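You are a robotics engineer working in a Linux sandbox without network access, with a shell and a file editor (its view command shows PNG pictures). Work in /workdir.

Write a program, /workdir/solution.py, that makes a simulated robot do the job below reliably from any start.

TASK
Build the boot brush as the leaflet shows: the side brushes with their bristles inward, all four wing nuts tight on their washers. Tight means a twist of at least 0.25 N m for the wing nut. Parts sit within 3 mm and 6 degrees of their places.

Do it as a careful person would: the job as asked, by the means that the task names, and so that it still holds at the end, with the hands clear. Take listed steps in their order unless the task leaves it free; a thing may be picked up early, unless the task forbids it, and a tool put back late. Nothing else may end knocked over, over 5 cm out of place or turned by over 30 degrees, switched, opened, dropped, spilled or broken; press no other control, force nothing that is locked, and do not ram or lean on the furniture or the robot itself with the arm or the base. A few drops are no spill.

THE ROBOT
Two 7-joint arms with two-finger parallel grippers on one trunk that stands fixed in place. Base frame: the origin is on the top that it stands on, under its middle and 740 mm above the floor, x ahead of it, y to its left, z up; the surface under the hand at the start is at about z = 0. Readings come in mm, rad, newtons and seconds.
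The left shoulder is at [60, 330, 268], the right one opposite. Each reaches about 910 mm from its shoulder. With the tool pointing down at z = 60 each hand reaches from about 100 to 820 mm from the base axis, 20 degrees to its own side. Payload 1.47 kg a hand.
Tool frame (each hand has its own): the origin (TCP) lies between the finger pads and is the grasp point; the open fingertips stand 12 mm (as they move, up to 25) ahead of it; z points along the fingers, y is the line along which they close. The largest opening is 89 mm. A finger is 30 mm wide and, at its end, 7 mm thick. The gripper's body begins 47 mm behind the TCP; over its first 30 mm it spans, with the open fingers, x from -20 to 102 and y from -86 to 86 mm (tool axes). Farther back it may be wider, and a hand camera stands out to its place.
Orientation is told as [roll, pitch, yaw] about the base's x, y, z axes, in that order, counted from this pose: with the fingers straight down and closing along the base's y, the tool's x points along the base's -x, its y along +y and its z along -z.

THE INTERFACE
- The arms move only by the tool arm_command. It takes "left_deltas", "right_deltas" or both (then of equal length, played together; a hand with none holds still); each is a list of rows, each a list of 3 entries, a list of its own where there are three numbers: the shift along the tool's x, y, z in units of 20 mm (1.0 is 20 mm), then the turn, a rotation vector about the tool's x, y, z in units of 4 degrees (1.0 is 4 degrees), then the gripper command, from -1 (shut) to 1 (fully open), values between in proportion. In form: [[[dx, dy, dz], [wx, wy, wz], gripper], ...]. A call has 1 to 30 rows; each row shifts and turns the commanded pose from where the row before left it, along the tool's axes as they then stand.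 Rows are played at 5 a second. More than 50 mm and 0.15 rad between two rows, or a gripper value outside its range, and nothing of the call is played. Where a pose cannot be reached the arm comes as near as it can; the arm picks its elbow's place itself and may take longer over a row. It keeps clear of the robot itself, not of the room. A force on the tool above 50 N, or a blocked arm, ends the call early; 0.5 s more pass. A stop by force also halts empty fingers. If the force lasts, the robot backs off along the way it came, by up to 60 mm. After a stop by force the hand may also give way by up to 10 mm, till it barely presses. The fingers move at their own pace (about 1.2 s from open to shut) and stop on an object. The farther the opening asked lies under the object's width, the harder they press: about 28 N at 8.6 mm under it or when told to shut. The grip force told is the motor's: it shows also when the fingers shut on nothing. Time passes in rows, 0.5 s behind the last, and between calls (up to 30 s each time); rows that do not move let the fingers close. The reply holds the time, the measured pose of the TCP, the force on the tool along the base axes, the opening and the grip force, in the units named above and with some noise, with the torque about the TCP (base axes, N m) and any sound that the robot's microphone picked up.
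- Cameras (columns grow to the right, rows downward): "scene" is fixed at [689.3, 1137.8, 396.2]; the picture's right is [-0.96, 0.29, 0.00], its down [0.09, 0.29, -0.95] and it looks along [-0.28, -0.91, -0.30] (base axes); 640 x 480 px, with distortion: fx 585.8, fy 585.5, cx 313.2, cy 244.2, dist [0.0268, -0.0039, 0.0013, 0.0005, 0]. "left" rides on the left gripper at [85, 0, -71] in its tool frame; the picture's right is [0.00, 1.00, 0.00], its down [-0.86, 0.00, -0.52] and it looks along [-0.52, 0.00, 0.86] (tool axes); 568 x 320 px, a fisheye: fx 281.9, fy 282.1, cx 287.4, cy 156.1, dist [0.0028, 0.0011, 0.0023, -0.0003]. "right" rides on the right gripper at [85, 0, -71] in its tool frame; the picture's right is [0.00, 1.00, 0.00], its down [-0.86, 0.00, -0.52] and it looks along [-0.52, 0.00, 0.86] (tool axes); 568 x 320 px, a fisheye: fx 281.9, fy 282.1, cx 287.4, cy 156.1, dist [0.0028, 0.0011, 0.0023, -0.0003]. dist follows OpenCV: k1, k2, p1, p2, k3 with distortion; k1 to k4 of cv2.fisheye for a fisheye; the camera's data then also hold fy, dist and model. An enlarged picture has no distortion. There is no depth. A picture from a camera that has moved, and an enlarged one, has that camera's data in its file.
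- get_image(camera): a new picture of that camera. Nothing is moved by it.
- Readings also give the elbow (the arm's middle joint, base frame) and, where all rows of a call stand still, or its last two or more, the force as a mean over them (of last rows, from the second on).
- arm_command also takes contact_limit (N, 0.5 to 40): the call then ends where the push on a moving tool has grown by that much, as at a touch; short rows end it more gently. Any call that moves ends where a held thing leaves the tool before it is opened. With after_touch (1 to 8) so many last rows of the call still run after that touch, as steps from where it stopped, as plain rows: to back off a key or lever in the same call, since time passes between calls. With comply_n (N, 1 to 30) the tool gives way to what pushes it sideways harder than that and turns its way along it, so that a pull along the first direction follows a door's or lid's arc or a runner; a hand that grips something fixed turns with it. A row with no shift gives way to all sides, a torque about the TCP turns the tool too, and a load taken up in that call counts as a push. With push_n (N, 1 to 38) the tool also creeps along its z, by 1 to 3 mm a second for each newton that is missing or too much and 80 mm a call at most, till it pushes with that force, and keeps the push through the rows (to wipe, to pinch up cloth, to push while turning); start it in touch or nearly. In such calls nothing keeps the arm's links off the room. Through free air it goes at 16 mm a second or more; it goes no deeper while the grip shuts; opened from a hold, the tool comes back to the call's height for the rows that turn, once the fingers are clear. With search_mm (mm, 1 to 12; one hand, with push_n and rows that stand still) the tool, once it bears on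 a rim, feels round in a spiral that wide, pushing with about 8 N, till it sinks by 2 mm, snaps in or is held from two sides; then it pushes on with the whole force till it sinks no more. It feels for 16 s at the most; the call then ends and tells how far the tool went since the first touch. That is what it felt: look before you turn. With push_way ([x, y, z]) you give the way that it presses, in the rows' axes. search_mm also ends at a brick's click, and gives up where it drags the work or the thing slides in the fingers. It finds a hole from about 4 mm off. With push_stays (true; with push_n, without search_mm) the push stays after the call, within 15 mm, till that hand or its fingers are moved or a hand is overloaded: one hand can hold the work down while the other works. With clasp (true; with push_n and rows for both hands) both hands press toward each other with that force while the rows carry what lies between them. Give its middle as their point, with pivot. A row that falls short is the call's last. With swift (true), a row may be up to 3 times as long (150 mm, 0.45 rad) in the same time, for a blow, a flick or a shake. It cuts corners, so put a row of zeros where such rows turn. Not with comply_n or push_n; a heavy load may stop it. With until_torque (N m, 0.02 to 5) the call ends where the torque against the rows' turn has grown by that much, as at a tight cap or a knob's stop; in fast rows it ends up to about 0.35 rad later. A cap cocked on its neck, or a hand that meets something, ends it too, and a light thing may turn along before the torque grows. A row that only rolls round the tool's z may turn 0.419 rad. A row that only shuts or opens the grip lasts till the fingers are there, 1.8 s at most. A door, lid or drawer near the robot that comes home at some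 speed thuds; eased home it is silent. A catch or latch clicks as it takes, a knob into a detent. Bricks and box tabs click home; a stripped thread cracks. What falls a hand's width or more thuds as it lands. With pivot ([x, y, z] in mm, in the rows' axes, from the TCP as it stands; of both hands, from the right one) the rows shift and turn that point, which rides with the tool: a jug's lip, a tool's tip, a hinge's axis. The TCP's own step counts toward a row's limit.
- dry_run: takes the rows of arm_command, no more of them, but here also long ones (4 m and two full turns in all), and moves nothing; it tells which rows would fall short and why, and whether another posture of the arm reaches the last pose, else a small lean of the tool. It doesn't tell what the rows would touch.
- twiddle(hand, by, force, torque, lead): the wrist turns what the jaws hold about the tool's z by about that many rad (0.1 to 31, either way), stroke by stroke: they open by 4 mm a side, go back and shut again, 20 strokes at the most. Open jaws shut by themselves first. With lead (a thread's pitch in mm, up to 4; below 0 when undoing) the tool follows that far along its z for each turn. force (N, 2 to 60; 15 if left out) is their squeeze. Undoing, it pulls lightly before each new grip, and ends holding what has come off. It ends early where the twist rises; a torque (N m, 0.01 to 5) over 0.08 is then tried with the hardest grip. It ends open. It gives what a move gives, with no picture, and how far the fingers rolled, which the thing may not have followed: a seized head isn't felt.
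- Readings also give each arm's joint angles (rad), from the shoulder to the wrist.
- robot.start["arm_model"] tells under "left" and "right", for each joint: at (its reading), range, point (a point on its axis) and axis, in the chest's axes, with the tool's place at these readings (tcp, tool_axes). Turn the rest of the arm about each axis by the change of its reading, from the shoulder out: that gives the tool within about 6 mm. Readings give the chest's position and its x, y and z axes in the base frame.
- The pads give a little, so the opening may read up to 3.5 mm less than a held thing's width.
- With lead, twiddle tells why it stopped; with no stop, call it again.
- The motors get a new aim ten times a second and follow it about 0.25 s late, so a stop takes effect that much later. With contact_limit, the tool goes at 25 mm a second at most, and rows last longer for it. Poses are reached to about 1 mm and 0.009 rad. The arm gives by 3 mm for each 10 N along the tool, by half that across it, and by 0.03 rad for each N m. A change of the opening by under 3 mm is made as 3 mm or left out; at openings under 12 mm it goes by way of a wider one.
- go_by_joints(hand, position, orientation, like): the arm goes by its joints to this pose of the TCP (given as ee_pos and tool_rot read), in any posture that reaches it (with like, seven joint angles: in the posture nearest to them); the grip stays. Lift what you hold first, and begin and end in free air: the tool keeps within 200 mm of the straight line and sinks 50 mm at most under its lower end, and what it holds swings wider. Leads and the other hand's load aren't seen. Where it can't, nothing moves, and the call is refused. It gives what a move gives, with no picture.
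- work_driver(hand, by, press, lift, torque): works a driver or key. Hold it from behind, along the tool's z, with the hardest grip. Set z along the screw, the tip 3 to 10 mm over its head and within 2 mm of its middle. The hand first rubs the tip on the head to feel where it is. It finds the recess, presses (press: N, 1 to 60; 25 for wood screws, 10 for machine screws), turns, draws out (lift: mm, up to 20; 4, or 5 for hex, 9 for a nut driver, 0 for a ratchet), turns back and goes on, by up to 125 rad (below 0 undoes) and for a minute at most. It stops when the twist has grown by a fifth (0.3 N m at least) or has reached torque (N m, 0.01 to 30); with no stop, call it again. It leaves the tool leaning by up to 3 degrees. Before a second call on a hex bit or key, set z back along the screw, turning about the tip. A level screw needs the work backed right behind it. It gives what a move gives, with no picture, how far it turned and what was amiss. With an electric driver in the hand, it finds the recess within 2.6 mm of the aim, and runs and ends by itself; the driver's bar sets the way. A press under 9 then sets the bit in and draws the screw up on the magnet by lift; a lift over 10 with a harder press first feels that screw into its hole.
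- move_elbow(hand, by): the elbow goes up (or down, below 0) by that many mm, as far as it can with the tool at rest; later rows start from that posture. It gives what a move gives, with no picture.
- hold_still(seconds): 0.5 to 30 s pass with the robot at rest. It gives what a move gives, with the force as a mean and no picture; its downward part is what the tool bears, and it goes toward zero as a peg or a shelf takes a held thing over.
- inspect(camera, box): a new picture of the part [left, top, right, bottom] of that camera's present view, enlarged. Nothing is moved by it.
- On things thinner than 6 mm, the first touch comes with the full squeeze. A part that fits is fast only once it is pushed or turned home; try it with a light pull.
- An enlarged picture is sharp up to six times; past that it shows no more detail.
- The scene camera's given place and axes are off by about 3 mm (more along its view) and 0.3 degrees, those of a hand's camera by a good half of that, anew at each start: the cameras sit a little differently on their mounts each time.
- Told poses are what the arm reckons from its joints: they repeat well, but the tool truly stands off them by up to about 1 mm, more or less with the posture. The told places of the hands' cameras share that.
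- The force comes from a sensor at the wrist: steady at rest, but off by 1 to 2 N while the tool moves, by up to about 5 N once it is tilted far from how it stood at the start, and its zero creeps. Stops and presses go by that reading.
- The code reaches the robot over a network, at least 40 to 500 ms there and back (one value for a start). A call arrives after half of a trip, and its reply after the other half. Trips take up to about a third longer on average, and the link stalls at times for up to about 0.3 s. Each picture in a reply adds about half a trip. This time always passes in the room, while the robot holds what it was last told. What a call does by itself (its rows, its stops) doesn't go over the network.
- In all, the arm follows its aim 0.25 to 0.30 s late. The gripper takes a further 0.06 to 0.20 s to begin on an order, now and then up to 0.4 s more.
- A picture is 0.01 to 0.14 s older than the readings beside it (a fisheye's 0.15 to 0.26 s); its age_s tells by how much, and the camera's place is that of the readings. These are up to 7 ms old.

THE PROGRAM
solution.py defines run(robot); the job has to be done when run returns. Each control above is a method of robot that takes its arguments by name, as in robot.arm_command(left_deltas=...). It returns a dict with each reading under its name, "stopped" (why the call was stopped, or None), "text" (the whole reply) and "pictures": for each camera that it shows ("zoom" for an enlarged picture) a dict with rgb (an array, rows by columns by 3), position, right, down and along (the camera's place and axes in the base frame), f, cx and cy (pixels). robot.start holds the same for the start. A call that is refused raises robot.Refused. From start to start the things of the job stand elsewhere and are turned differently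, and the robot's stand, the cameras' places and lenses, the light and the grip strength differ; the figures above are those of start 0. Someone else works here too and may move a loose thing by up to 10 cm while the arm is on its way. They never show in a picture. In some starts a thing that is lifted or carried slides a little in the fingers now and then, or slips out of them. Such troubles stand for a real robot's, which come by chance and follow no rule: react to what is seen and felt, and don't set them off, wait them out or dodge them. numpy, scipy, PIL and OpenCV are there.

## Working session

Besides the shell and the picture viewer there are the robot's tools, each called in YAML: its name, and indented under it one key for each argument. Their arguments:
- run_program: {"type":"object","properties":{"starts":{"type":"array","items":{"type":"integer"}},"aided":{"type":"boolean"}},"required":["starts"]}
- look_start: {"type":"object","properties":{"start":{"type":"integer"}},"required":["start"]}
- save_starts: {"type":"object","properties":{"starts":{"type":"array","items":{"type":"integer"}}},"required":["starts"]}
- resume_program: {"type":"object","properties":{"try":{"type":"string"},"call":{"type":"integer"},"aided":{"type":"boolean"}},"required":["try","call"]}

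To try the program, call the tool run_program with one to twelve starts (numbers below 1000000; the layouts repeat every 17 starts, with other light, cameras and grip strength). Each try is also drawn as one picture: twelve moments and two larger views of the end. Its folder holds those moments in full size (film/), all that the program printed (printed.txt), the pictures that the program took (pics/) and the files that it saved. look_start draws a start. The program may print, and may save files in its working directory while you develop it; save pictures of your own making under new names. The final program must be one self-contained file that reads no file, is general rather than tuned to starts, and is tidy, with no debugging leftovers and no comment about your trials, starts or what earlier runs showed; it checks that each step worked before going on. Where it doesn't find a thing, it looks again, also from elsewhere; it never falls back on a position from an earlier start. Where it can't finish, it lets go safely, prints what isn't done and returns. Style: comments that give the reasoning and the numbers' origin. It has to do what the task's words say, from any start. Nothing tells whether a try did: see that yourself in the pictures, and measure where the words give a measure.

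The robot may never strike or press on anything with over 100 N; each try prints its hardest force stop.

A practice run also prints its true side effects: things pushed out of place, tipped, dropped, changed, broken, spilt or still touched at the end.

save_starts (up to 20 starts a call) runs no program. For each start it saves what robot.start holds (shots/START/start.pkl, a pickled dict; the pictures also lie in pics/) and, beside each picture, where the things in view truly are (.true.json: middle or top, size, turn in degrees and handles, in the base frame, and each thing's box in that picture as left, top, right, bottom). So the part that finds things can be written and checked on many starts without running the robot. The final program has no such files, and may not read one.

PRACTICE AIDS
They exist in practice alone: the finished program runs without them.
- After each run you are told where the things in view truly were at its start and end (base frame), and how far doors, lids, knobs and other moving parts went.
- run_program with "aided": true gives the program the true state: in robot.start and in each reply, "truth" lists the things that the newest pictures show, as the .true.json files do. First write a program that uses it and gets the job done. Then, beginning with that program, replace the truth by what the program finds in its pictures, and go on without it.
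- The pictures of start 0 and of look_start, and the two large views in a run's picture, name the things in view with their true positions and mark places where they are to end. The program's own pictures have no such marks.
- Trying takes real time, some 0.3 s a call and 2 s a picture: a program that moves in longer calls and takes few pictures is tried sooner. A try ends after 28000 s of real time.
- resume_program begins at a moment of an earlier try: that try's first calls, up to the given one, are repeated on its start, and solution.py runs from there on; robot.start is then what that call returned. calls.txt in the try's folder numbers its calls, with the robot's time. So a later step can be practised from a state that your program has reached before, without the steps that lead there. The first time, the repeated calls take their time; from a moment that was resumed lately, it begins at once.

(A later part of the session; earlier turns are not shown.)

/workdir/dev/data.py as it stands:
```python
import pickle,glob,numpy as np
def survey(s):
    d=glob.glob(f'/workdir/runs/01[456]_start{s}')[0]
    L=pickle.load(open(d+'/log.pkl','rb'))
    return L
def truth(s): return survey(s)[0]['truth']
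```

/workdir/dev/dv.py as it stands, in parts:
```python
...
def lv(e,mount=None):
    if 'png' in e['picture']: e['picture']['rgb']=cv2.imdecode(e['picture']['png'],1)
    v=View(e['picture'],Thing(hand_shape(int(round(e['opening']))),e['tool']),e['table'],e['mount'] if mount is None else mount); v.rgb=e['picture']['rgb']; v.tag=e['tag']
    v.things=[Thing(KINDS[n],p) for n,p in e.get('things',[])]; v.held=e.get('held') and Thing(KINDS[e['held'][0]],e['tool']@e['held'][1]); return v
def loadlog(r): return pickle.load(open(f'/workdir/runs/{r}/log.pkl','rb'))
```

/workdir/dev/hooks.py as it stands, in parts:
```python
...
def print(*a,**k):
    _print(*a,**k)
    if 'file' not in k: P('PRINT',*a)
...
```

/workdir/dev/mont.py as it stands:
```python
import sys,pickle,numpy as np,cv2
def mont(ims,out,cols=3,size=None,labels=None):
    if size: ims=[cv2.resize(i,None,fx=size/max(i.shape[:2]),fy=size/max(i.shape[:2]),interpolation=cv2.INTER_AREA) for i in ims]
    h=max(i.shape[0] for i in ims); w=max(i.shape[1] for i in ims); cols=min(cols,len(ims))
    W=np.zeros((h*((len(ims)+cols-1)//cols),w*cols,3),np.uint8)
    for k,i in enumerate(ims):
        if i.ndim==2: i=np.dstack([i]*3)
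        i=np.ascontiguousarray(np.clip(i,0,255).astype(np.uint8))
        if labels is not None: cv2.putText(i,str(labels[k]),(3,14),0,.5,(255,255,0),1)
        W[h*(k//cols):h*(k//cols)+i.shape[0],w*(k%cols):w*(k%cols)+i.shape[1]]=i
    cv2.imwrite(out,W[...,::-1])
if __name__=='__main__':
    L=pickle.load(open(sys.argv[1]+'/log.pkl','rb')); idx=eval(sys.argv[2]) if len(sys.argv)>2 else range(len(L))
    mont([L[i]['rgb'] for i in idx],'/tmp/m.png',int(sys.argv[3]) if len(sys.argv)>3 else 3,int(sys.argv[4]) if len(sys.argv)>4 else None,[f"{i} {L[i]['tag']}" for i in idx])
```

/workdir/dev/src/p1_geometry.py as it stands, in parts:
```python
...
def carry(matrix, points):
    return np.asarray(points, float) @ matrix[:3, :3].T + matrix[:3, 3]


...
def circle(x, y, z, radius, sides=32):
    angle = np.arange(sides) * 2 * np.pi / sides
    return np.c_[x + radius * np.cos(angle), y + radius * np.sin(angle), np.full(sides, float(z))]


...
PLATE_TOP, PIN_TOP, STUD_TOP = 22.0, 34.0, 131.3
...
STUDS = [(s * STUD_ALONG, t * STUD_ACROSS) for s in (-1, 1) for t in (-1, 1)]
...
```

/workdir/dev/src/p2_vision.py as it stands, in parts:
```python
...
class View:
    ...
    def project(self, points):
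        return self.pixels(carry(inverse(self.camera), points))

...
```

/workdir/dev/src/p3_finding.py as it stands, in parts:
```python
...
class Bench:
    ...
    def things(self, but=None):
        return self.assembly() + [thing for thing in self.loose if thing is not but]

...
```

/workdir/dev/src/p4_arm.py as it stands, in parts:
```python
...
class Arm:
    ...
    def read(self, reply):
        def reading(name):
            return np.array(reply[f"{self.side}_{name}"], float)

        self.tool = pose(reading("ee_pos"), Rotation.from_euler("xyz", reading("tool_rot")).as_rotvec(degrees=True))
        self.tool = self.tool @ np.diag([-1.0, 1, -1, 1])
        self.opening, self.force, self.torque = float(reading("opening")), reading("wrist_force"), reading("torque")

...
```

```bash
cd /workdir && cat dev/src/p5_plan.py dev/src/p6_nut.py
```

```text
# --------------------------------------------------------------------------
# Choosing a grasp
# --------------------------------------------------------------------------

SPACER_AT, SIDE_AT, WASHER_AT, NUT_AT = 22.0, 58.0, 108.0, 116.0      # the stack on a stud: heights of the undersides

# The leaflet's steps, each with the seats of its parts in the base's frame.
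STEPS = ((SOLE, [upright(s * SOLE_AT, 0, PLATE_TOP, 90) for s in (-1, 1)]),
         (SCRAPER, [upright(s * SCRAPER_AT, 0, PLATE_TOP, 90) for s in (-1, 1)]),
         (SPACER, [upright(x, y, SPACER_AT) for x, y in STUDS]),
         (SIDE, [upright(0, -STUD_ACROSS, SIDE_AT), upright(0, STUD_ACROSS, SIDE_AT, 180)]),
         (WASHER, [upright(x, y, WASHER_AT) for x, y in STUDS]),
         (NUT, [upright(x, y, NUT_AT) for x, y in STUDS]))

PICK_ROOM, RELEASE_ROOM = 12.0, 6.0                      # the opening over the part's width
LOOK_ABOVE = 100.0      # this far above its grasp, the camera has a part and its neighbours in view
HOVER = 45.0            # a held part this far above the pins or studs leaves them in view
PALM = 46.0             # behind the TCP

Grasp = namedtuple("Grasp", "tool width cost")           # the tool's pose in the part's frame
Stop = namedtuple("Stop", "arm grasp target turn tool worth")      # where the hand takes or leaves a part


def grasps(kind):
    """The ways to hold a part.  The fingers close across it; the cost ranks them."""
    def grasp(width, lowest, tilt=0, along=0, across=0, cost=0):
        sin, cos = np.sin(np.radians(tilt)), np.cos(np.radians(tilt))
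        tip = fingertip(width)
        if kind.radius < 50:                              # a small part goes by the lower corner of a tilted pad
            along -= tip * sin + 8 * np.sign(tilt)
        position = (-along, across, lowest + tip * cos + 15 * abs(sin))
        return Grasp(hand_pose(position, 0, tilt), width, cost + abs(tilt) / 10)

    if kind is SOLE:                                     # by its block, just high enough to clear its neighbour's
        return [grasp(54, 7, tilt, along, cost=abs(along) / 8) for tilt in (0, 10) for along in (0, -15, 15)]
    if kind is SCRAPER:                                  # by its blade; a tilt lifts the camera over the studs
        return [grasp(6, 16, tilt, along, cost=abs(along) / 8) for tilt in (0, 10, 20, 30) for along in (0, -15)]
    if kind is SIDE:                                     # over block and bristles, off the middle so that one end is in view
        near = [grasp(55, 15, tilt, 22, across) for tilt in (0, 15) for across in (14.5, -14.5)]
        return [way if way.tool[1, 3] > 0 else way._replace(tool=upright(0, 0, 0, 180) @ way.tool) for way in near]
    if kind is SPACER:                                   # by its top, as the stud comes up between the fingers
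        return [grasp(20, 24), grasp(20, 20, 20, cost=3)]
    width = 24 if kind is WASHER else 18                 # a nut by its hub, with the wings between the fingers
    return [grasp(width, 2.5), grasp(width, 1.5, 15, cost=4)]


def turns(kind):
    """The turns about z that make no difference to a part on the table."""
    return np.arange(0, 360, kind.symmetry or 15)


def release_height(kind, grasp, seat):
    """The height of the part's underside when it is let go: a spacer slides the last bit by itself."""
    return max(seat[2, 3], STUD_TOP + 6 - PALM - grasp.tool[2, 3]) if kind is SPACER else seat[2, 3]


def worth(arm, tool, room):
    """Ranks a pose of the hand: by its clearance up to 10 mm, then by how easy it is for the arm."""
    return min(room, 10) - max(arm.stretch(tool) - 590, 0) / 20 - ((arm.wind(tool) - 180) / 150) ** 4


def picks(bench, arms, kind, ways):
    """Every way in which a hand could take one of the loose parts."""
    for thing in bench.lying(kind):
        obstacles = bench.obstacles(thing.middle, but=thing)
        for grasp, turn in itertools.product(ways, turns(kind)):
            tool = thing.pose @ upright(0, 0, 0, turn) @ grasp.tool
            able = [arm for arm in arms if arm.suits(tool) and arm.suits(raised(tool, LOOK_ABOVE))]
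            room = clearance(tool, grasp.width + PICK_ROOM, obstacles) if able else 0
            for arm in able if room > 1 else ():
                yield Stop(arm, grasp, thing, turn, tool, worth(arm, tool, room) + 5 * thing.score)


def places(bench, arms, kind, ways, seats):
    """Every way in which a hand could put a part on one of the free seats."""
    for seat in seats:
        where = bench.base.pose @ seat
        obstacles = bench.obstacles(where[:3, 3])
        for arm, grasp in itertools.product(arms, ways):
            wound = arm.bearing(where[:3, 3]) + FIRST_WIND - heading(where)
            for turn in [wound] if kind is NUT else turns(kind):
                tool = at_height(where, release_height(kind, grasp, seat)) @ upright(0, 0, 0, turn) @ grasp.tool
                if arm.suits(tool) and arm.suits(arm.drawn_in(at_height(tool, TRAVEL_Z))):
                    room = clearance(tool, grasp.width + RELEASE_ROOM, obstacles)
                    if room > 0:
                        yield Stop(arm, grasp, seat, turn, tool, worth(arm, tool, room))


# --------------------------------------------------------------------------
# Turning a wing nut down
# --------------------------------------------------------------------------

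PITCH = 1.25            # M8
THREAD_AT = 124.0       # a nut slides this far down its stud before the thread takes
FIRST_WIND, LAST_WIND = 325.0, 45.0                      # the wrist's range; screwing on unwinds it
WINGS_CLEAR = 52.0      # the opening at which the fingers pass round the 40 mm wings
TIGHT = 0.4             # N m, well over the 0.25 asked; the pads are forced open from about 0.8 on


class Screwing:
    """Turns one nut with the wrist, half a turn at a time, after which the wings lie as before."""

    def __init__(self, arm, axis):
        """axis: where the stud stands, as (x, y).  The hand has just set the nut on it."""
        self.arm, self.axis = arm, np.array(axis)
        self.bottom = NUT_AT + 2.5 + fingertip(18)        # the TCP with the pads on the hub of a seated nut
        self.z = arm.tool[2, 3]

    def turn(self, angle, per_row, **options):
        """Turns about the stud, clockwise from above if the angle is positive, and follows the thread down."""
        count = int(np.ceil(abs(angle) / per_row))
        drop = min(max(angle, 0) / 360 * PITCH, max(self.z - self.bottom, 0))
        self.z -= drop
        centre = upright(*self.axis)
        return self.arm.play([centre @ upright(0, 0, -drop * share, -angle * share) @ inverse(centre) @ self.arm.aim
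                              for share in np.arange(1, count + 1) / count], **options)

    def regrip(self):
        """Lets go, winds back by half a turn and takes the hub again, centred on the stud."""
        arm = self.arm
        arm.grip(WINGS_CLEAR)
        if self.turn(-180, 22.5):
            raise Setback("the hand caught on the wing nut")
        lack = np.append(self.axis, self.z) - arm.tool[:3, 3]
        arm.shift(hand_pose(arm.aim[:3, 3] + 0.6 * lack, heading(arm.aim)))
        arm.grip(0)
        if not 15 < arm.opening < 26:
            raise Setback("the fingers did not close on the wing nut's hub")

    def twist(self):
        return self.arm.torque[2]

    def room(self):
        return self.arm.wind(self.arm.aim) - LAST_WIND

    def run(self):
        arm = self.arm
        # The thread takes under a light push, which the arm's give makes of 1.2 mm.
        arm.play([raised(arm.aim, -1.2)])
        self.turn(self.room(), 20, until_torque=0.2)
        turned = FIRST_WIND - LAST_WIND
        for _ in range(24):
            self.regrip()
            # It seats after about six turns.  A stop comes 0.3 s late, so the last strokes are slow.
            stopped = self.turn(180, 20 if turned < 4.5 * 360 else 6, until_torque=0.25)
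            turned += 180
            if (stopped or self.twist() > 0.15) and self.tighten():
                return
        raise Setback("the wing nut does not get tight")

    def tighten(self):
        """Turns on in small steps and reads the twist at rest; tells whether it got to TIGHT."""
        while self.room() > -15:
            if self.twist() > TIGHT:
                return True
            self.turn(2 if self.twist() > 0.1 else 4, 2)
        return False
```

```bash
cd /workdir && cat dev/src/p7_job.py dev/hooks.py dev/mk.sh dev/dv.py dev/show.py
```

```text
# --------------------------------------------------------------------------
# The job
# --------------------------------------------------------------------------

PARKED = {"left": hand_pose((380, 560, 350), 215), "right": hand_pose((300, -300, 350), 190)}

# Where the cameras look down for the parts, in the base's frame: first around it, then farther out.
NEAR_STATIONS = ((260, 40), (260, -120), (0, 0), (-260, 40), (-260, -120))
FAR_STATIONS = ((420, -120), (420, 80), (200, 200), (0, -150), (0, 200), (-200, 200), (-420, 80), (-420, -120))


class Job:
    def __init__(self, robot):
        self.arms = [Arm(robot, "left"), Arm(robot, "right")]
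        self.middle = np.mean([arm.tool[:3, 3] for arm in self.arms], axis=0) * (1, 1, 0)     # of the work, roughly
        self.bench = Bench()
        self.active = None
        self.held = None                                  # the part in the active hand, in the tool's frame
        self.taken_from = None                            # where that part stood

    # -- looking around

    def use(self, arm):
        """One arm works at a time; the other waits high up and to its side."""
        for other in self.arms:
            if other is not arm and self.active in (other, None):
                other.go(PARKED[other.side])
        self.active = arm

    def look_at(self, arm, target, distance=450, wind=180, tilt=LOOK_DOWN):
        """A view of the target, from about the side asked; None if the arm gets to no such place."""
        target = np.array(target, float)
        for lean, swing in itertools.product((tilt, 15), (0, -30, 30, -60, 60, -100, 100)):
            goal = arm.viewpoint(target, distance, wind + swing, lean)
            if arm.suits(goal) and clearance(goal, FULL_OPENING, self.bench.room) > 20:
                self.use(arm)
                if arm.can_follow(arm.route(arm.aim, goal)):
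                    arm.go(goal)
                    return arm.look()
        return None

    def find_base(self):
        """Looks down on the middle of the work, then on places around it."""
        bench = self.bench
        for dx, dy in ((0, 0), (-120, 0), (0, -120), (120, 0), (0, 120), (-200, -200), (200, 200), (200, -200), (-200, 200)):
            view = self.look_at(self.arms[0], self.middle + (dx, dy, 0), 480)
            for base in find(view, [BASE], []) if view else ():
                # The base looks the same either way round: keep its frame as it was, at first with x to the left.
                before = heading(bench.base.pose) if bench.base else 90
                base.pose = upright(*base.pose[:3, 3], before + wrapped(heading(base.pose) - before, 180))
                bench.base, self.middle = base, base.pose[:3, 3]
                return
        raise Setback("the base is nowhere to be seen")

    def calibrate(self, arm):
        """Finds how the camera sits on this hand, from five sides of the base."""
        centre = carry(self.bench.base.pose, (0, 0, PLATE_TOP))
        views = [self.look_at(arm, centre, *stand) for stand in
                 ((430, 180), (360, 95), (325, 40, 0), (360, 265), (325, 200 if arm.side == "left" else 320, 0))]
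        views = [view for view in views if view]
        mount, base, share = calibrate(self.bench.base, views, [])
        if len(views) < 3 or share < 0.8:
            raise Setback(f"the {arm.side} camera's views of the base do not agree")
        arm.mount, self.bench.base = mount, base
        return views

    def search(self, stations, arms, enough=lambda: False):
        """Looks down on each station with the arm on its side, until enough is known."""
        views = []
        for station in stations:
            target = carry(self.bench.base.pose, (*station, 0))
            arm = self.arms[station[0] < 0]
            view = self.look_at(arm, target) if arm in arms and not enough() else None
            if view:
                self.bench.note(view)
                views.append(view)
        return views

    def all_known(self, steps):
        return all(len(self.bench.lying(kind)) >= len(seats) for kind, seats in steps)

    def survey(self):
        for arm in self.arms:
            arm.rise(350)
        self.find_base()
        views = []
        for arm in self.arms:
            views += self.calibrate(arm) + self.search(NEAR_STATIONS, [arm])
        views += self.search(FAR_STATIONS[::-1], self.arms, lambda: self.all_known(STEPS))
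        self.bench.map_room(views)

    # -- one part

    def choose(self, kind, seats):
        """The best pair of a pick and a place that one arm can do with one grasp."""
        ways = grasps(kind)
        starts, ends = list(picks(self.bench, self.arms, kind, ways)), list(places(self.bench, self.arms, kind, ways, seats))

        def best(stops):
            """For each arm, grasp and part or seat, the best turn of the hand."""
            return {(stop.arm, id(stop.grasp), id(stop.target)): stop for stop in sorted(stops, key=lambda stop: stop.worth)}.values()

        def rank(pair):
            """Short ways also keep each side's seats for the parts that only its arm reaches."""
            pick, place = pair
            return pick.worth + place.worth - pick.grasp.cost - apart(pick.tool, place.tool)[0] / 40 + (pick.arm is self.active)

        for _ in range(80):
            pairs = [(pick, place) for pick, place in itertools.product(best(starts), best(ends))
                     if pick.arm is place.arm and pick.grasp is place.grasp]
            if not pairs:
                break
            pick, place = max(pairs, key=rank)
            arm = pick.arm
            self.use(arm)
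            if not arm.can_follow(arm.route(arm.aim, raised(pick.tool, LOOK_ABOVE)) + [pick.tool]):
                starts = [stop for stop in starts if stop is not pick]
            elif not arm.can_follow(arm.route(arm.aim, place.tool)):
                ends = [stop for stop in ends if stop is not place]
            else:
                return pick, place
        raise Setback(f"no {kind.name} is in sight and in reach")

    def take(self, pick):
        """Looks at the part from close by, grips it and lifts it."""
        arm, grasp, kind = pick.arm, pick.grasp, pick.target.kind
        arm.go(raised(pick.tool, LOOK_ABOVE))
        view = arm.look()
        self.bench.note(view)
        known = min(self.bench.lying(kind), key=lambda thing: np.linalg.norm(thing.middle - pick.target.middle), default=None)
        if not known or np.linalg.norm(known.middle - pick.target.middle) > 15:
            raise Setback(f"the {kind.name} is no longer where it was")
        turn = heading(pick.target.pose) + pick.turn - heading(known.pose)
        if kind.symmetry:
            turn -= wrapped(turn, kind.symmetry)
        part = known.pose @ upright(0, 0, 0, turn)
        tool = part @ grasp.tool
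        if not arm.suits(tool) or clearance(tool, grasp.width + PICK_ROOM, self.bench.obstacles(known.middle, but=known)) < 0:
            raise Setback(f"there is no room for the fingers at the {kind.name}")

        arm.asked = grasp.width + PICK_ROOM
        arm.settle(raised(tool, LOOK_ABOVE - 25))
        if arm.sink(LOOK_ABOVE - 25, 4):
            if arm.tool[2, 3] > tool[2, 3] + 1.5:
                raise Setback(f"the fingers met something on the way down to the {kind.name}")
            arm.shift(raised(arm.aim, 1))                 # they touched the table
        if not self.bench.still_there(known, arm.look()):
            raise Setback(f"the {kind.name} is not between the fingers")
        arm.grip(0)
        if abs(arm.opening - grasp.width) > 3.5:
            raise Setback(f"the fingers did not close on the {kind.name}")
        # Closing has centred and squared the part; along the pads it lies as it stood.
        in_hand = inverse(grasp.tool)
        in_hand[[0, 2], 3] = (inverse(arm.tool) @ part)[[0, 2], 3]
        self.held, self.taken_from = Thing(kind, in_hand), arm.tool @ in_hand
        self.bench.loose.remove(known)
        arm.shift(raised(arm.aim, 60), 15)

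    def check_grip(self, grasp):
        if abs(self.active.opening - grasp.width) > 3.5:
            kind, self.held = self.held.kind, None
            raise Setback(f"the {kind.name} has slipped out of the fingers")

    def sight(self, place):
        """From one picture: how the part lies in the hand, and where its seat is."""
        arm, bench = place.arm, self.bench
        view = arm.look()
        part, share = fit(Thing(self.held.kind, arm.tool @ self.held.pose), [view], [], (2, 0.7, 1.5, 0.7, 1.5, 0.7), 5)
        if share < 0.7:
            raise Setback(f"the {part.kind.name} is not seen in the hand as it was taken")
        self.held.pose = inverse(arm.tool) @ part.pose
        base, share = fit(bench.base, [view], [part, *bench.things()[1:]], (2, 2, 1, 0, 0, 0.5), 5)
        if share < 0.7:
            raise Setback("the base is not where it was")
        bench.base = Thing(BASE, at_height(base.pose, 0))
        return base.pose @ place.target @ upright(0, 0, 0, place.turn)

    def insert(self, place):
        """Lowers the held part over its pins or studs until it rests."""
        arm, kind = place.arm, self.held.kind
        entry = (PIN_TOP if kind in (SOLE, SCRAPER) else STUD_TOP) - place.target[2, 3]
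        rest = (THREAD_AT if kind is NUT else release_height(kind, place.grasp, place.target)) - place.target[2, 3]
        seat = self.bench.base.pose @ place.target @ upright(0, 0, 0, place.turn)
        self.check_grip(place.grasp)
        arm.go(raised(seat, entry + HOVER) @ inverse(self.held.pose))
        for miss in ((0, 0), (0, 0), (1.5, 0), (-1.5, 0), (0, 1.5), (0, -1.5)):
            self.check_grip(place.grasp)
            seat = self.sight(place)
            above = raised(seat, entry + 4) @ upright(*miss) @ inverse(self.held.pose)
            arm.shift(raised(above, HOVER - 4))
            arm.settle(above)

            def height():
                return (arm.tool @ self.held.pose)[2, 3] - seat[2, 3]

            # The bevels of pin and hole lead the part in from about 2 mm off, with a few newtons.
            arm.sink(9, 8, 1.5)
            if height() < entry - 3.5:
                arm.sink(height() - rest - 3, 10)
                arm.sink(height() - rest + (0 if kind is SPACER else 2.5), 4, 1.5)
                if height() < rest + 2:
                    return seat
            arm.shift(raised(arm.aim, entry + HOVER - height()), 10)
        raise Setback(f"the {kind.name} does not go onto its seat")

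    def let_go(self, width):
        arm = self.active
        arm.grip(width + RELEASE_ROOM)
        self.held = None
        arm.shift(raised(arm.aim, 70), 15)
        arm.grip(FULL_OPENING)

    def fit_one(self, kind, seats):
        """Puts one part on one of the seats, and returns that seat."""
        pick, place = self.choose(kind, seats)
        arm = pick.arm
        self.take(pick)
        seat = self.insert(place)
        if kind is NUT:
            axis = (arm.tool @ self.held.pose)[:2, 3]
            self.held = None
            Screwing(arm, axis).run()
        self.let_go(WINGS_CLEAR if kind is NUT else pick.grasp.width)
        self.confirm(arm, Thing(kind, seat if kind is not NUT else upright(*seat[:3, 3], heading(arm.tool))))
        self.bench.built.append(Thing(kind, place.target))
        return place.target

    def confirm(self, arm, part):
        view = arm.look()
        seen, share = fit(part, [view], [], (1.5, 1.5, 2, 1, 1, 8 if part.kind is NUT else 1), 4)
        own = look_alike(seen, view, [])[0]
        return seen, share, own

    def recover(self):
        """Puts back what the hand holds and looks at the table anew."""
        arm = self.active
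        if self.held:
            tool = self.taken_from @ inverse(self.held.pose)
            arm.go(raised(tool, 60))
            arm.sink(62, 4)
            self.bench.loose.append(Thing(self.held.kind, self.taken_from))
            self.held.score = 0.5
            self.held = None
        self.let_go(arm.opening)

    def build(self):
        self.survey()
        for kind, seats in STEPS:
            free = list(seats)
            for _ in range(len(seats) + 8):
                try:
                    if not self.all_known([(kind, free)]):
                        self.search(NEAR_STATIONS + FAR_STATIONS, self.arms, lambda: self.all_known([(kind, free)]))
                    seat = self.fit_one(kind, free)
                    free = [other for other in free if other is not seat]
                except Setback as setback:
                    print(f"Trying again: {setback}.")
                    self.recover()
                if not free:
                    break
            else:
                raise Setback(f"{len(free)} {kind.name} not fitted")


def run(robot):
    job = Job(robot)
    try:
        job.build()
    except Setback as setback:
        print(f"Not finished: {setback}.")
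    job.use(None)


# ---- dev hooks
import pickle as _pk, traceback as _tb, time as _time, sys as _sys
np.set_printoptions(precision=2,suppress=True,linewidth=190)
LOG=[]; TAG=['']; _F=open('trace.txt','w'); _N=[0]; _T=[0.]; _TRUTH=[None]; _JOB=[None]
def P(*a): print(f'[{_N[0]} {_T[0]:.0f}s]',*a,file=_F,flush=True)
_print=print
def print(*a,**k):
    _print(*a,**k)
    if 'file' not in k: P('PRINT',*a)
class _Rob:
    def __init__(s,r): s._r=r; s.start=r.start; s.Refused=r.Refused
    def __getattr__(s,n):
        f=getattr(s._r,n)
        def g(**k):
            r=f(**k); _N[0]+=1; _T[0]=r.get('time_s',_T[0])
            if 'truth' in r: _TRUTH[0]=r['truth']
            extra=[l for l in r['text'].split('\n') if l and not l.startswith(('left','right','chest','time_s','stopped in'))]
            if n=='arm_command' and (r['stopped'] or extra): P('   stop:',r['stopped'],extra)
            if n=='dry_run' and 'fall short' in r['text']: P('   dry:',r['text'][:150])
            return r
        return g
_View_init=View.__init__
def _vi(self,picture,hand,table,mount):
    _View_init(self,picture,hand,table,mount); self.n=len(LOG); j=_JOB[0]
    d={k:picture[k] for k in('f','cx','cy')}; d['png']=cv2.imencode('.png',picture['rgb'])[1]
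    LOG.append(dict(picture=d,tool=hand.pose,opening=hand.kind.solids[3].corners[:,1].max()*-2,table=table,mount=np.array(mount),tag=_sys._getframe(2).f_code.co_name,call=_N[0],
        things=[(t.kind.name,t.pose) for t in j.bench.things()] if j and j.bench.base else [],held=(j.held.kind.name,j.held.pose.copy()) if j and j.held else None,truth=_TRUTH[0]))
View.__init__=_vi
def dump(): _pk.dump(LOG,open('log.pkl','wb'))
def _d(a,b): m=inverse(a)@b; return f'{m[:3,3]} {rotation_of(m)}'
_fit=fit
def fit(thing,views,others,spread,reach):
    r=_fit(thing,views,others,spread,reach); c=_sys._getframe(1).f_code.co_name
    if c!='on_table': P(f'  fit {c} #{views[0].n}',thing.kind.name,_d(thing.pose,r[0].pose),f'{r[1]:.2f}',np.round(look_alike(r[0],views[0],others),2))
    return r
def _wrap(cls,name,after=None,before=None):
    f=getattr(cls,name)
    def g(s,*a,**k):
        if before: before(s,*a,**k)
        r=f(s,*a,**k)
        if after: after(s,r,*a,**k)
        return r
    setattr(cls,name,g)
def _st(a): return f'at {a.tool[:3,3]} e {_d(a.aim,a.tool)} F {a.force} T {a.torque} op {a.opening}'
_wrap(Job,'__init__',lambda s,r,*a:_JOB.__setitem__(0,s))
_wrap(Job,'calibrate',lambda s,r,arm:P('mount',arm.side,arm.mount,len(r),'base',s.bench.base.pose[:2,3],round(heading(s.bench.base.pose),1)))
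_wrap(Job,'survey',lambda s,r:P('survey',[(t.kind.name[:3],*t.pose[:2,3].round().astype(int).tolist(),round(t.score,2)) for t in s.bench.loose]))
_wrap(Job,'choose',lambda s,r,k,se:P('=====',k.name,r[0].arm.side,'pick',r[0].tool[:3,3].round(),f'wind {r[0].arm.wind(r[0].tool):.0f} tilt {tilt_of(r[0].tool):.0f} worth {r[0].worth-5*r[0].target.score:.1f} g',r[0].grasp.tool[:3,3],'seat',r[1].target[:2,3],f'wind {r[1].arm.wind(r[1].tool):.0f} worth {r[1].worth:.1f}'))
_wrap(Arm,'sink',lambda s,r,*a:P('  sink',np.round(a,1),r,_st(s)))
_wrap(Arm,'settle',lambda s,r,g:P('  settled',_d(g,s.tool)))
_wrap(Job,'take',lambda s,r,p:P('  taken',s.held.pose[:3,3],_st(p.arm)))
_wrap(Screwing,'turn',lambda s,r,a,*b,**k:a>0 and P('  turn',round(a),round(s.arm.wind(s.arm.tool)),_st(s.arm)))
_run=run
def run(robot):
    t=_time.time()
    try: _run(_Rob(robot))
    except Exception: _print(_tb.format_exc()); P(_tb.format_exc())
    finally: P('END',_time.time()-t,_time.process_time()); dump()
#!/bin/bash
cd /workdir; cat dev/src/p*.py dev/hooks.py $1 > solution.py; python3 -m pyflakes solution.py 2>/dev/null; python3 -m py_compile solution.py
import sys,glob; sys.path.insert(0,'/workdir/dev')
exec(''.join(open(f).read() for f in sorted(glob.glob('/workdir/dev/src/p*.py'))))
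from data import *
from mont import mont
np.set_printoptions(precision=2,suppress=True,linewidth=170)
def mkview(p,table,mount=np.zeros(6)):
    h=p['hand']; st=p['state']; T=np.eye(4); T[:3,:3]=Rotation.from_euler('xyz',st[h+'_tool_rot']).as_matrix()@np.diag([-1,1,-1]); T[:3,3]=st[h+'_ee_pos']
    v=View(p,Thing(hand_shape(max(0,round(st[h+'_opening']))),T),table,mount); v.rgb=p['rgb']; return v
KN={'boot brush base':BASE,'sole brush':SOLE,'mud scraper':SCRAPER,'side brush':SIDE,'green spacer':SPACER,'thick washer':WASHER,'wing nut':NUT}
def true_things(T):
    out=[]
    for t in T:
        k=KN[t['name']]; P=upright(*t['centre'][:2],t['foot_top_z'][0],t['yaw']+(90 if k in(SOLE,SCRAPER) else 0))
        if k is SIDE: P=P@upright(0,-14.5)
        out.append(Thing(k,P))
    return out
def draw(v,things,others=(),scale=1,hand=False):
    im=cv2.resize(v.rgb,None,fx=scale,fy=scale,interpolation=cv2.INTER_CUBIC).copy()
    for t in things:
        P,_,c=model_edges(t,v,[o for o in others if o is not t])
        for q in v.project(carry(t.pose,P)): cv2.circle(im,tuple(((q+.5)*scale-.5).round().astype(int)),0 if scale<2 else 1,(255,0,255),-1)
    if hand:
        m=cv2.resize(v.covered([v.hand]).astype(np.uint8),None,fx=scale,fy=scale); cv2.drawContours(im,cv2.findContours(m,cv2.RETR_LIST,cv2.CHAIN_APPROX_NONE)[0],-1,(0,255,0),1)
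    return im
KINDS={k.name:k for k in(BASE,*PARTS)}
def lv(e,mount=None):
    if 'png' in e['picture']: e['picture']['rgb']=cv2.imdecode(e['picture']['png'],1)
    v=View(e['picture'],Thing(hand_shape(int(round(e['opening']))),e['tool']),e['table'],e['mount'] if mount is None else mount); v.rgb=e['picture']['rgb']; v.tag=e['tag']
    v.things=[Thing(KINDS[n],p) for n,p in e.get('things',[])]; v.held=e.get('held') and Thing(KINDS[e['held'][0]],e['tool']@e['held'][1]); return v
def loadlog(r): return pickle.load(open(f'/workdir/runs/{r}/log.pkl','rb'))
exec(open('/workdir/dev/dv.py').read())
L=loadlog(sys.argv[1]); ims=[]; idx=eval(sys.argv[2]); nxt=len(sys.argv)>5
for i in idx:
    v=lv(L[i]); w=lv(L[min(i+1,len(L)-1)]) if nxt else v
    th=w.things+([v.held] if v.held else [])
    im=v.rgb.copy()
    for t in th:
        Pp,_,c=model_edges(t,v,[o for o in th if o is not t])
        for q in v.project(carry(t.pose,Pp)): cv2.circle(im,tuple(q.round().astype(int)),1 if t.kind is BASE else 0,(255,0,255) if t.kind is BASE else (255,255,0),-1)
    ims.append(im)
mont(ims,'/tmp/m.png',int(sys.argv[3]) if len(sys.argv)>3 else 3,int(sys.argv[4]) if len(sys.argv)>4 and int(sys.argv[4]) else None,[f"{i} {L[i]['tag']}" for i in idx])
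```

```bash
cd /workdir && ls runs | tail -8; ls runs/019_start18; python3 - <<'E'
exec(open('/workdir/dev/dv.py').read())
for r in ('019_start18','019_start19'):
    L=loadlog(r); print(r,[(i,e['tag'][:5],e['held'] and e['held'][0][:3]) for i,e in enumerate(L) if e['tag']=='sight'])
E
```

```text
016_start13
016_start14
016_start15
016_start16
017_start17
018_start17
019_start18
019_start19
calls.txt
film
film.png
log.pkl
pics
printed.txt
solution.py
trace.txt
019_start18 [(18, 'sight', 'sol'), (22, 'sight', 'sol'), (26, 'sight', 'scr'), (30, 'sight', 'scr'), (34, 'sight', 'spa'), (38, 'sight', 'spa'), (42, 'sight', 'spa'), (46, 'sight', 'spa'), (47, 'sight', 'spa'), (48, 'sight', 'spa'), (52, 'sight', 'sid'), (56, 'sight', 'sid'), (60, 'sight', 'was'), (61, 'sight', 'was'), (62, 'sight', 'was'), (63, 'sight', 'was'), (64, 'sight', 'was'), (68, 'sight', 'was'), (72, 'sight', 'was'), (73, 'sight', 'was'), (74, 'sight', 'was'), (75, 'sight', 'was'), (76, 'sight', 'was'), (77, 'sight', 'was')]
019_start19 [(18, 'sight', 'sol'), (19, 'sight', 'sol'), (23, 'sight', 'sol'), (27, 'sight', 'scr'), (31, 'sight', 'scr'), (35, 'sight', 'spa'), (36, 'sight', 'spa'), (37, 'sight', 'spa'), (41, 'sight', 'spa'), (45, 'sight', 'spa'), (49, 'sight', 'spa'), (50, 'sight', 'spa'), (51, 'sight', 'spa'), (52, 'sight', 'spa'), (53, 'sight', 'spa'), (54, 'sight', 'spa')]
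```

View /workdir/start0/pics/000_scene.png

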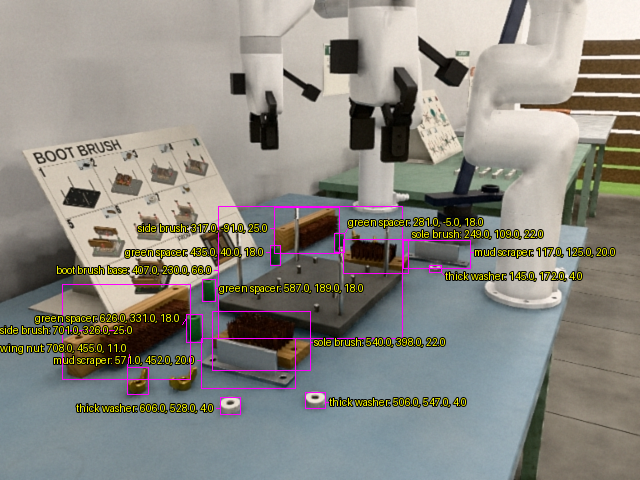

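```bash
cd /workdir && python3 dev/show.py 019_start18 '[18,26,34,46,52,60]' 3 500 next
```

```text
(no output)
```

View /tmp/m.png

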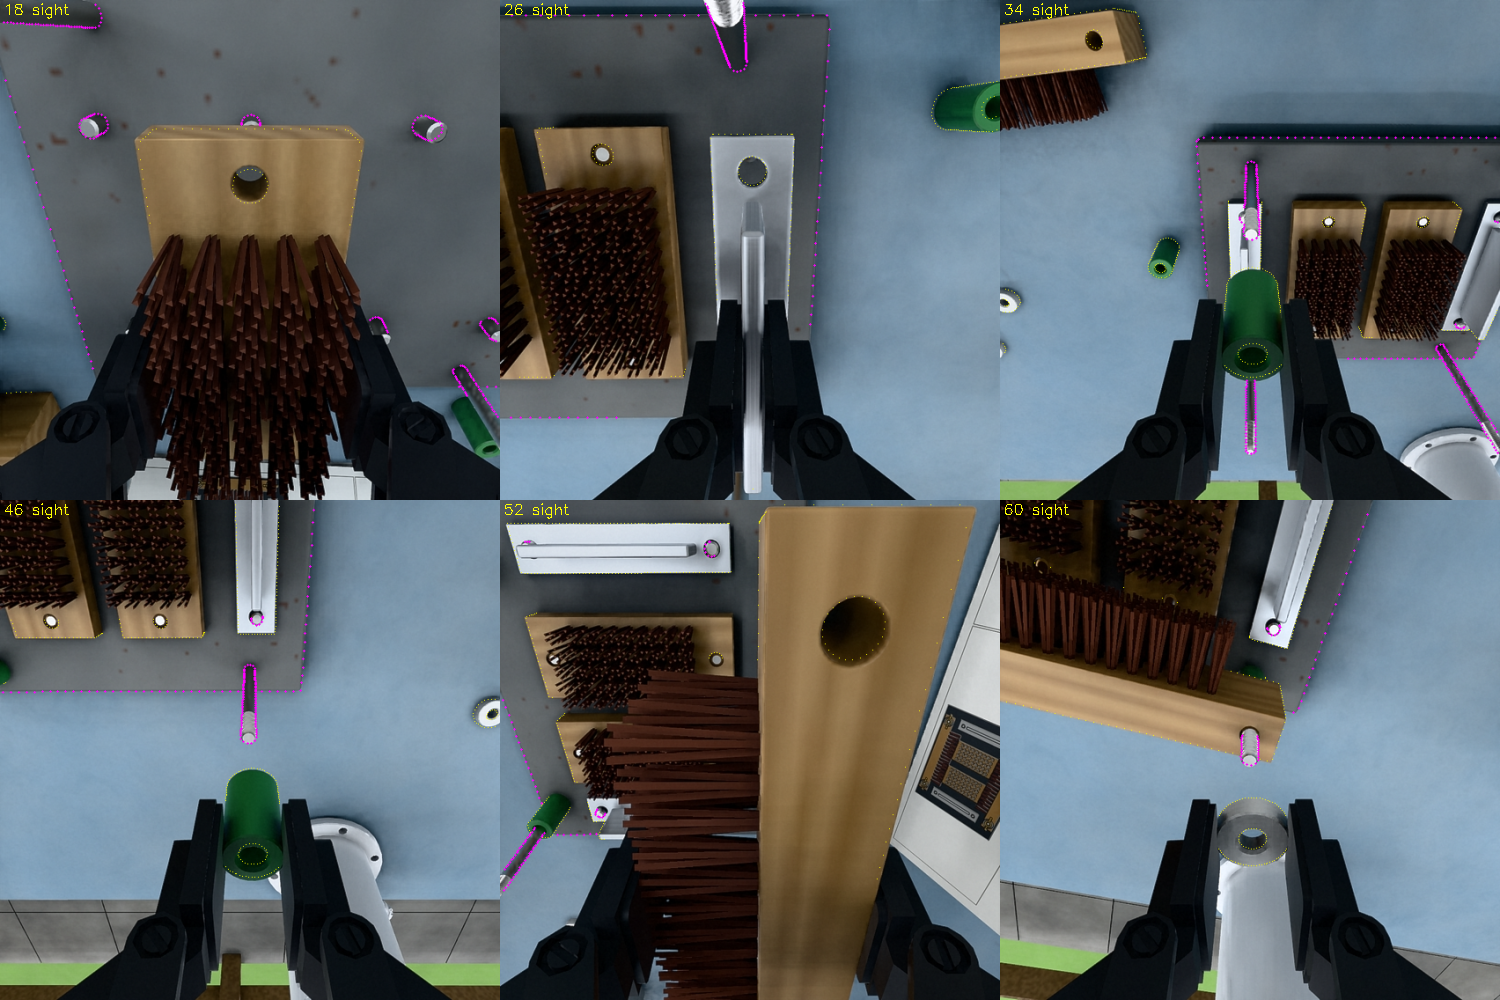

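```bash
cd /workdir && python3 -c "
import json,glob
f=sorted(glob.glob('shots/*/pics/*scene*.true.json'))[0]
d=json.load(open(f)); 
d=d if isinstance(d,list) else d.get('things',d)
for t in d[:3]: print(t)
"; grep -n "fit sight\|sink\|settled\|=====" runs/019_start18/trace.txt | cut -c1-210 | sed -n 30,62p
```

```text
{'name': 'boot brush base', 'centre': [407.0, 230.0, 66.0], 'size': [270.0, 220.0, 131.0], 'yaw': -135.0, 'tilt': 0, 'foot_top_z': [0.0, 131.0], 'box': [218, 206, 402, 338]}
{'name': 'sole brush', 'centre': [540.0, 398.0, 22.0], 'size': [54.0, 130.0, 43.0], 'yaw': -136.0, 'tilt': 0, 'foot_top_z': [0.0, 43.0], 'box': [212, 311, 310, 370]}
{'name': 'mud scraper', 'centre': [571.0, 452.0, 20.0], 'size': [26.0, 130.0, 40.0], 'yaw': -132.0, 'tilt': 0, 'foot_top_z': [0.0, 40.0], 'box': [201, 338, 295, 388]}
42:[135 259s]   sink [75.  4.] False at [557.1 473.7  43.2] e [-1.65  0.56 -0.69] [0.15 0.14 0.05] F [ 0.2 -0.1 -0.5] T [ 0.01  0.01 -0.01] op 18.5
44:[140 267s]   fit sight #30 scraper [0.38 0.04 1.29] [0.01 0.12 0.04] 1.00 [1.   0.01]
45:[140 267s]   fit sight #30 base [-0.37 -0.49  0.66] [-0.    0.    0.29] 1.00 [0.92 0.78]
46:[143 272s]   settled [-0.01  0.29 -0.23] [ 0.   -0.09 -0.07]
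47:[144 275s]   sink [9.  8.  1.5] False at [476.7 300.8  71.6] e [-0.7  -0.1  -0.56] [ 0.   -0.07 -0.11] F [-0.1  0.  -1.4] T [-0.01 -0.03 -0.01] op 6.0
48:[145 276s]   sink [ 3.9 10. ] False at [475.9 301.2  67.6] e [-1.55  0.18 -0.63] [ 0.    0.05 -0.11] F [ 0.5 -0.2 -1.2] T [-0.04 -0.04 -0.02] op 6.0
50:[146 278s]   sink [5.4 4.  1.5] True at [476.  301.3  65.3] e [0. 0. 0.] [-0.  0.  0.] F [ 0.   0.6 -0.3] T [-0.1  -0.05 -0.01] op 6.0
52:[152 284s] ===== spacer left pick [607. 211.  49.] wind 216 tilt -0 worth 10.0 g [ 0.   0.  49.3] seat [ 95. -92.] wind 147 worth 2.7
53:[157 297s]   settled [ 0.22  0.13 -0.  ] [-0.17  0.17  0.1 ]
54:[158 301s]   sink [75.  4.] False at [605.3 210.9  49. ] e [0.1  0.12 0.44] [-0.21  0.13  0.23] F [ 0.   0.2 -0.3] T [-0.04 -0.02  0.01] op 31.7
56:[163 310s]   fit sight #34 spacer [0.42 0.19 0.61] [ 0.27  0.98 -0.01] 1.00 [0.97 0.4 ]
57:[163 310s]   fit sight #34 base [-0.31  0.24  0.65] [ 0.    0.   -0.18] 0.88 [0.85 0.67]
58:[167 317s]   settled [ 0.49  0.68 -0.58] [-0.15 -0.34  0.32]
59:[168 319s]   sink [9.  8.  1.5] False at [539.3 230.7 175.8] e [-0.08  0.22  0.26] [-0.13 -0.09  0.13] F [-0.6  0.  -0.4] T [ 0.   -0.1  -0.01] op 19.7
60:[169 324s]   sink [81.6 10. ] False at [539.4 231.   94. ] e [-0.22 -0.06  0.49] [-0.13 -0.09  0.13] F [ 0.   0.2 -0.6] T [-0.07 -0.02  0.  ] op 19.2
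61:[170 326s]   sink [2.8 4.  1.5] False at [539.5 231.2  91.9] e [-0.3  -0.28 -0.19] [-0.13 -0.09  0.13] F [-0.3  0.2 -0.6] T [-0.05 -0.08  0.  ] op 19.2
63:[176 332s] ===== spacer left pick [314.  34.  49.] wind 180 tilt 0 worth 10.0 g [ 0.   0.  49.3] seat [-95. -92.] wind 169 worth 2.7
64:[181 343s]   settled [ 0.25 -0.07 -0.5 ] [ 0.23 -0.   -0.17]
65:[182 348s]   sink [75.  4.] False at [312.5  33.8  49.3] e [ 0.11 -0.25  1.05] [ 0.35  0.   -0.13] F [-0.3  0.3 -0.4] T [-0.05 -0.04 -0.01] op 31.9
67:[187 355s]   fit sight #38 spacer [ 0.17 -0.19  0.43] [-0.18  1.    0.  ] 1.00 [0.97 0.37]
68:[187 355s]   fit sight #38 base [0.65 0.57 0.13] [ 0.   -0.   -0.04] 0.88 [0.82 0.7 ]
69:[191 362s]   settled [-0.62 -0.5   0.6 ] [-0.21  0.19  0.33]
70:[192 364s]   sink [9.  8.  1.5] False at [405.3  97.7 175.3] e [-0.06 -0.77  0.25] [0.04 0.07 0.06] F [-0.2  0.1 -0.7] T [-0.02 -0.04 -0.01] op 19.9
71:[193 369s]   sink [81.1 10. ] False at [404.8  97.3  93.6] e [-0.12 -0.14  0.85] [ 0.04 -0.05  0.06] F [-0.3  0.4 -0.4] T [-0.06 -0.06 -0.01] op 19.9
72:[194 370s]   sink [2.4 4.  1.5] False at [404.8  97.1  91.4] e [0.02 0.   0.64] [ 0.04 -0.05  0.06] F [-0.3  0.5 -0.4] T [-0.07 -0.05  0.  ] op 19.9
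74:[200 376s] ===== spacer left pick [534. 343.  49.] wind 181 tilt 0 worth 10.0 g [ 0.   0.  49.3] seat [95. 92.] wind 220 worth 2.7
75:[203 385s]   settled [-0.15 -0.11  0.4 ] [-0.    0.11  0.03]
76:[204 389s]   sink [75.  4.] False at [532.9 342.9  48.4] e [0.04 0.09 0.9 ] [-0.    0.11  0.03] F [-0.6  0.   0.1] T [ 0.   -0.09  0.  ] op 31.7
78:[209 397s]   fit sight #42 spacer [ 0.26 -0.03  0.49] [-0.27  0.91  0.01] 1.00 [0.97 0.45]
79:[209 397s]   fit sight #42 base [-1.35 -0.59 -0.97] [0.   0.   0.05] 0.99 [0.86 0.99]
80:[212 402s]   settled [-0.17  0.01  0.54] [-0.24 -0.06  0.  ]
81:[213 405s]   sink [9.  8.  1.5] False at [408.4 362.1 172.9] e [-0.28 -0.03  1.22] [-0.25  0.06 -0.05] F [ 0.   0.1 -0.4] T [-0.01 -0.01 -0.01] op 19.9
82:[214 410s]   sink [80.7 10. ] False at [408.7 362.3  93.7] e [ 0.04  0.05 -0.26] [-0.25  0.12 -0.05] F [-0.3  0.  -0.6] T [ 0.   -0.06  0.  ] op 19.9
```

```bash
cd /workdir && cat > /tmp/c.py <<'E'
exec(open('/workdir/dev/dv.py').read())
ims=[];lab=[]
for r,idx in (('019_start18',[34,38,42,46,60,68,72,73]),('019_start19',[35,41,45,49])):
    L=loadlog(r)
    for i in idx:
        v=lv(L[i]); base=v.things[0]
        tops=carry(base.pose,[(x,y,STUD_TOP) for x,y in STUDS]); t=tops[np.argmin(np.linalg.norm(tops-v.held.middle,axis=1))]
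        p=v.project(t); c=p.round().astype(int); h=40; s=4
        im=cv2.resize(v.rgb[c[1]-h-10:c[1]+h-10,c[0]-h:c[0]+h],None,fx=s,fy=s,interpolation=cv2.INTER_CUBIC).copy()
        for q in v.project(circle(*t,3.0)): cv2.circle(im,tuple((((q-c+(h,h+10))+.5)*s-.5).round().astype(int)),0,(255,0,255),-1)
        ims.append(im); lab.append(f'{r[-2:]} {i}')
print(v.size,v.f)
mont(ims,'/tmp/m.png',4,None,lab)
E
python3 /tmp/c.py
```

```text
[568 568] 419.1
```

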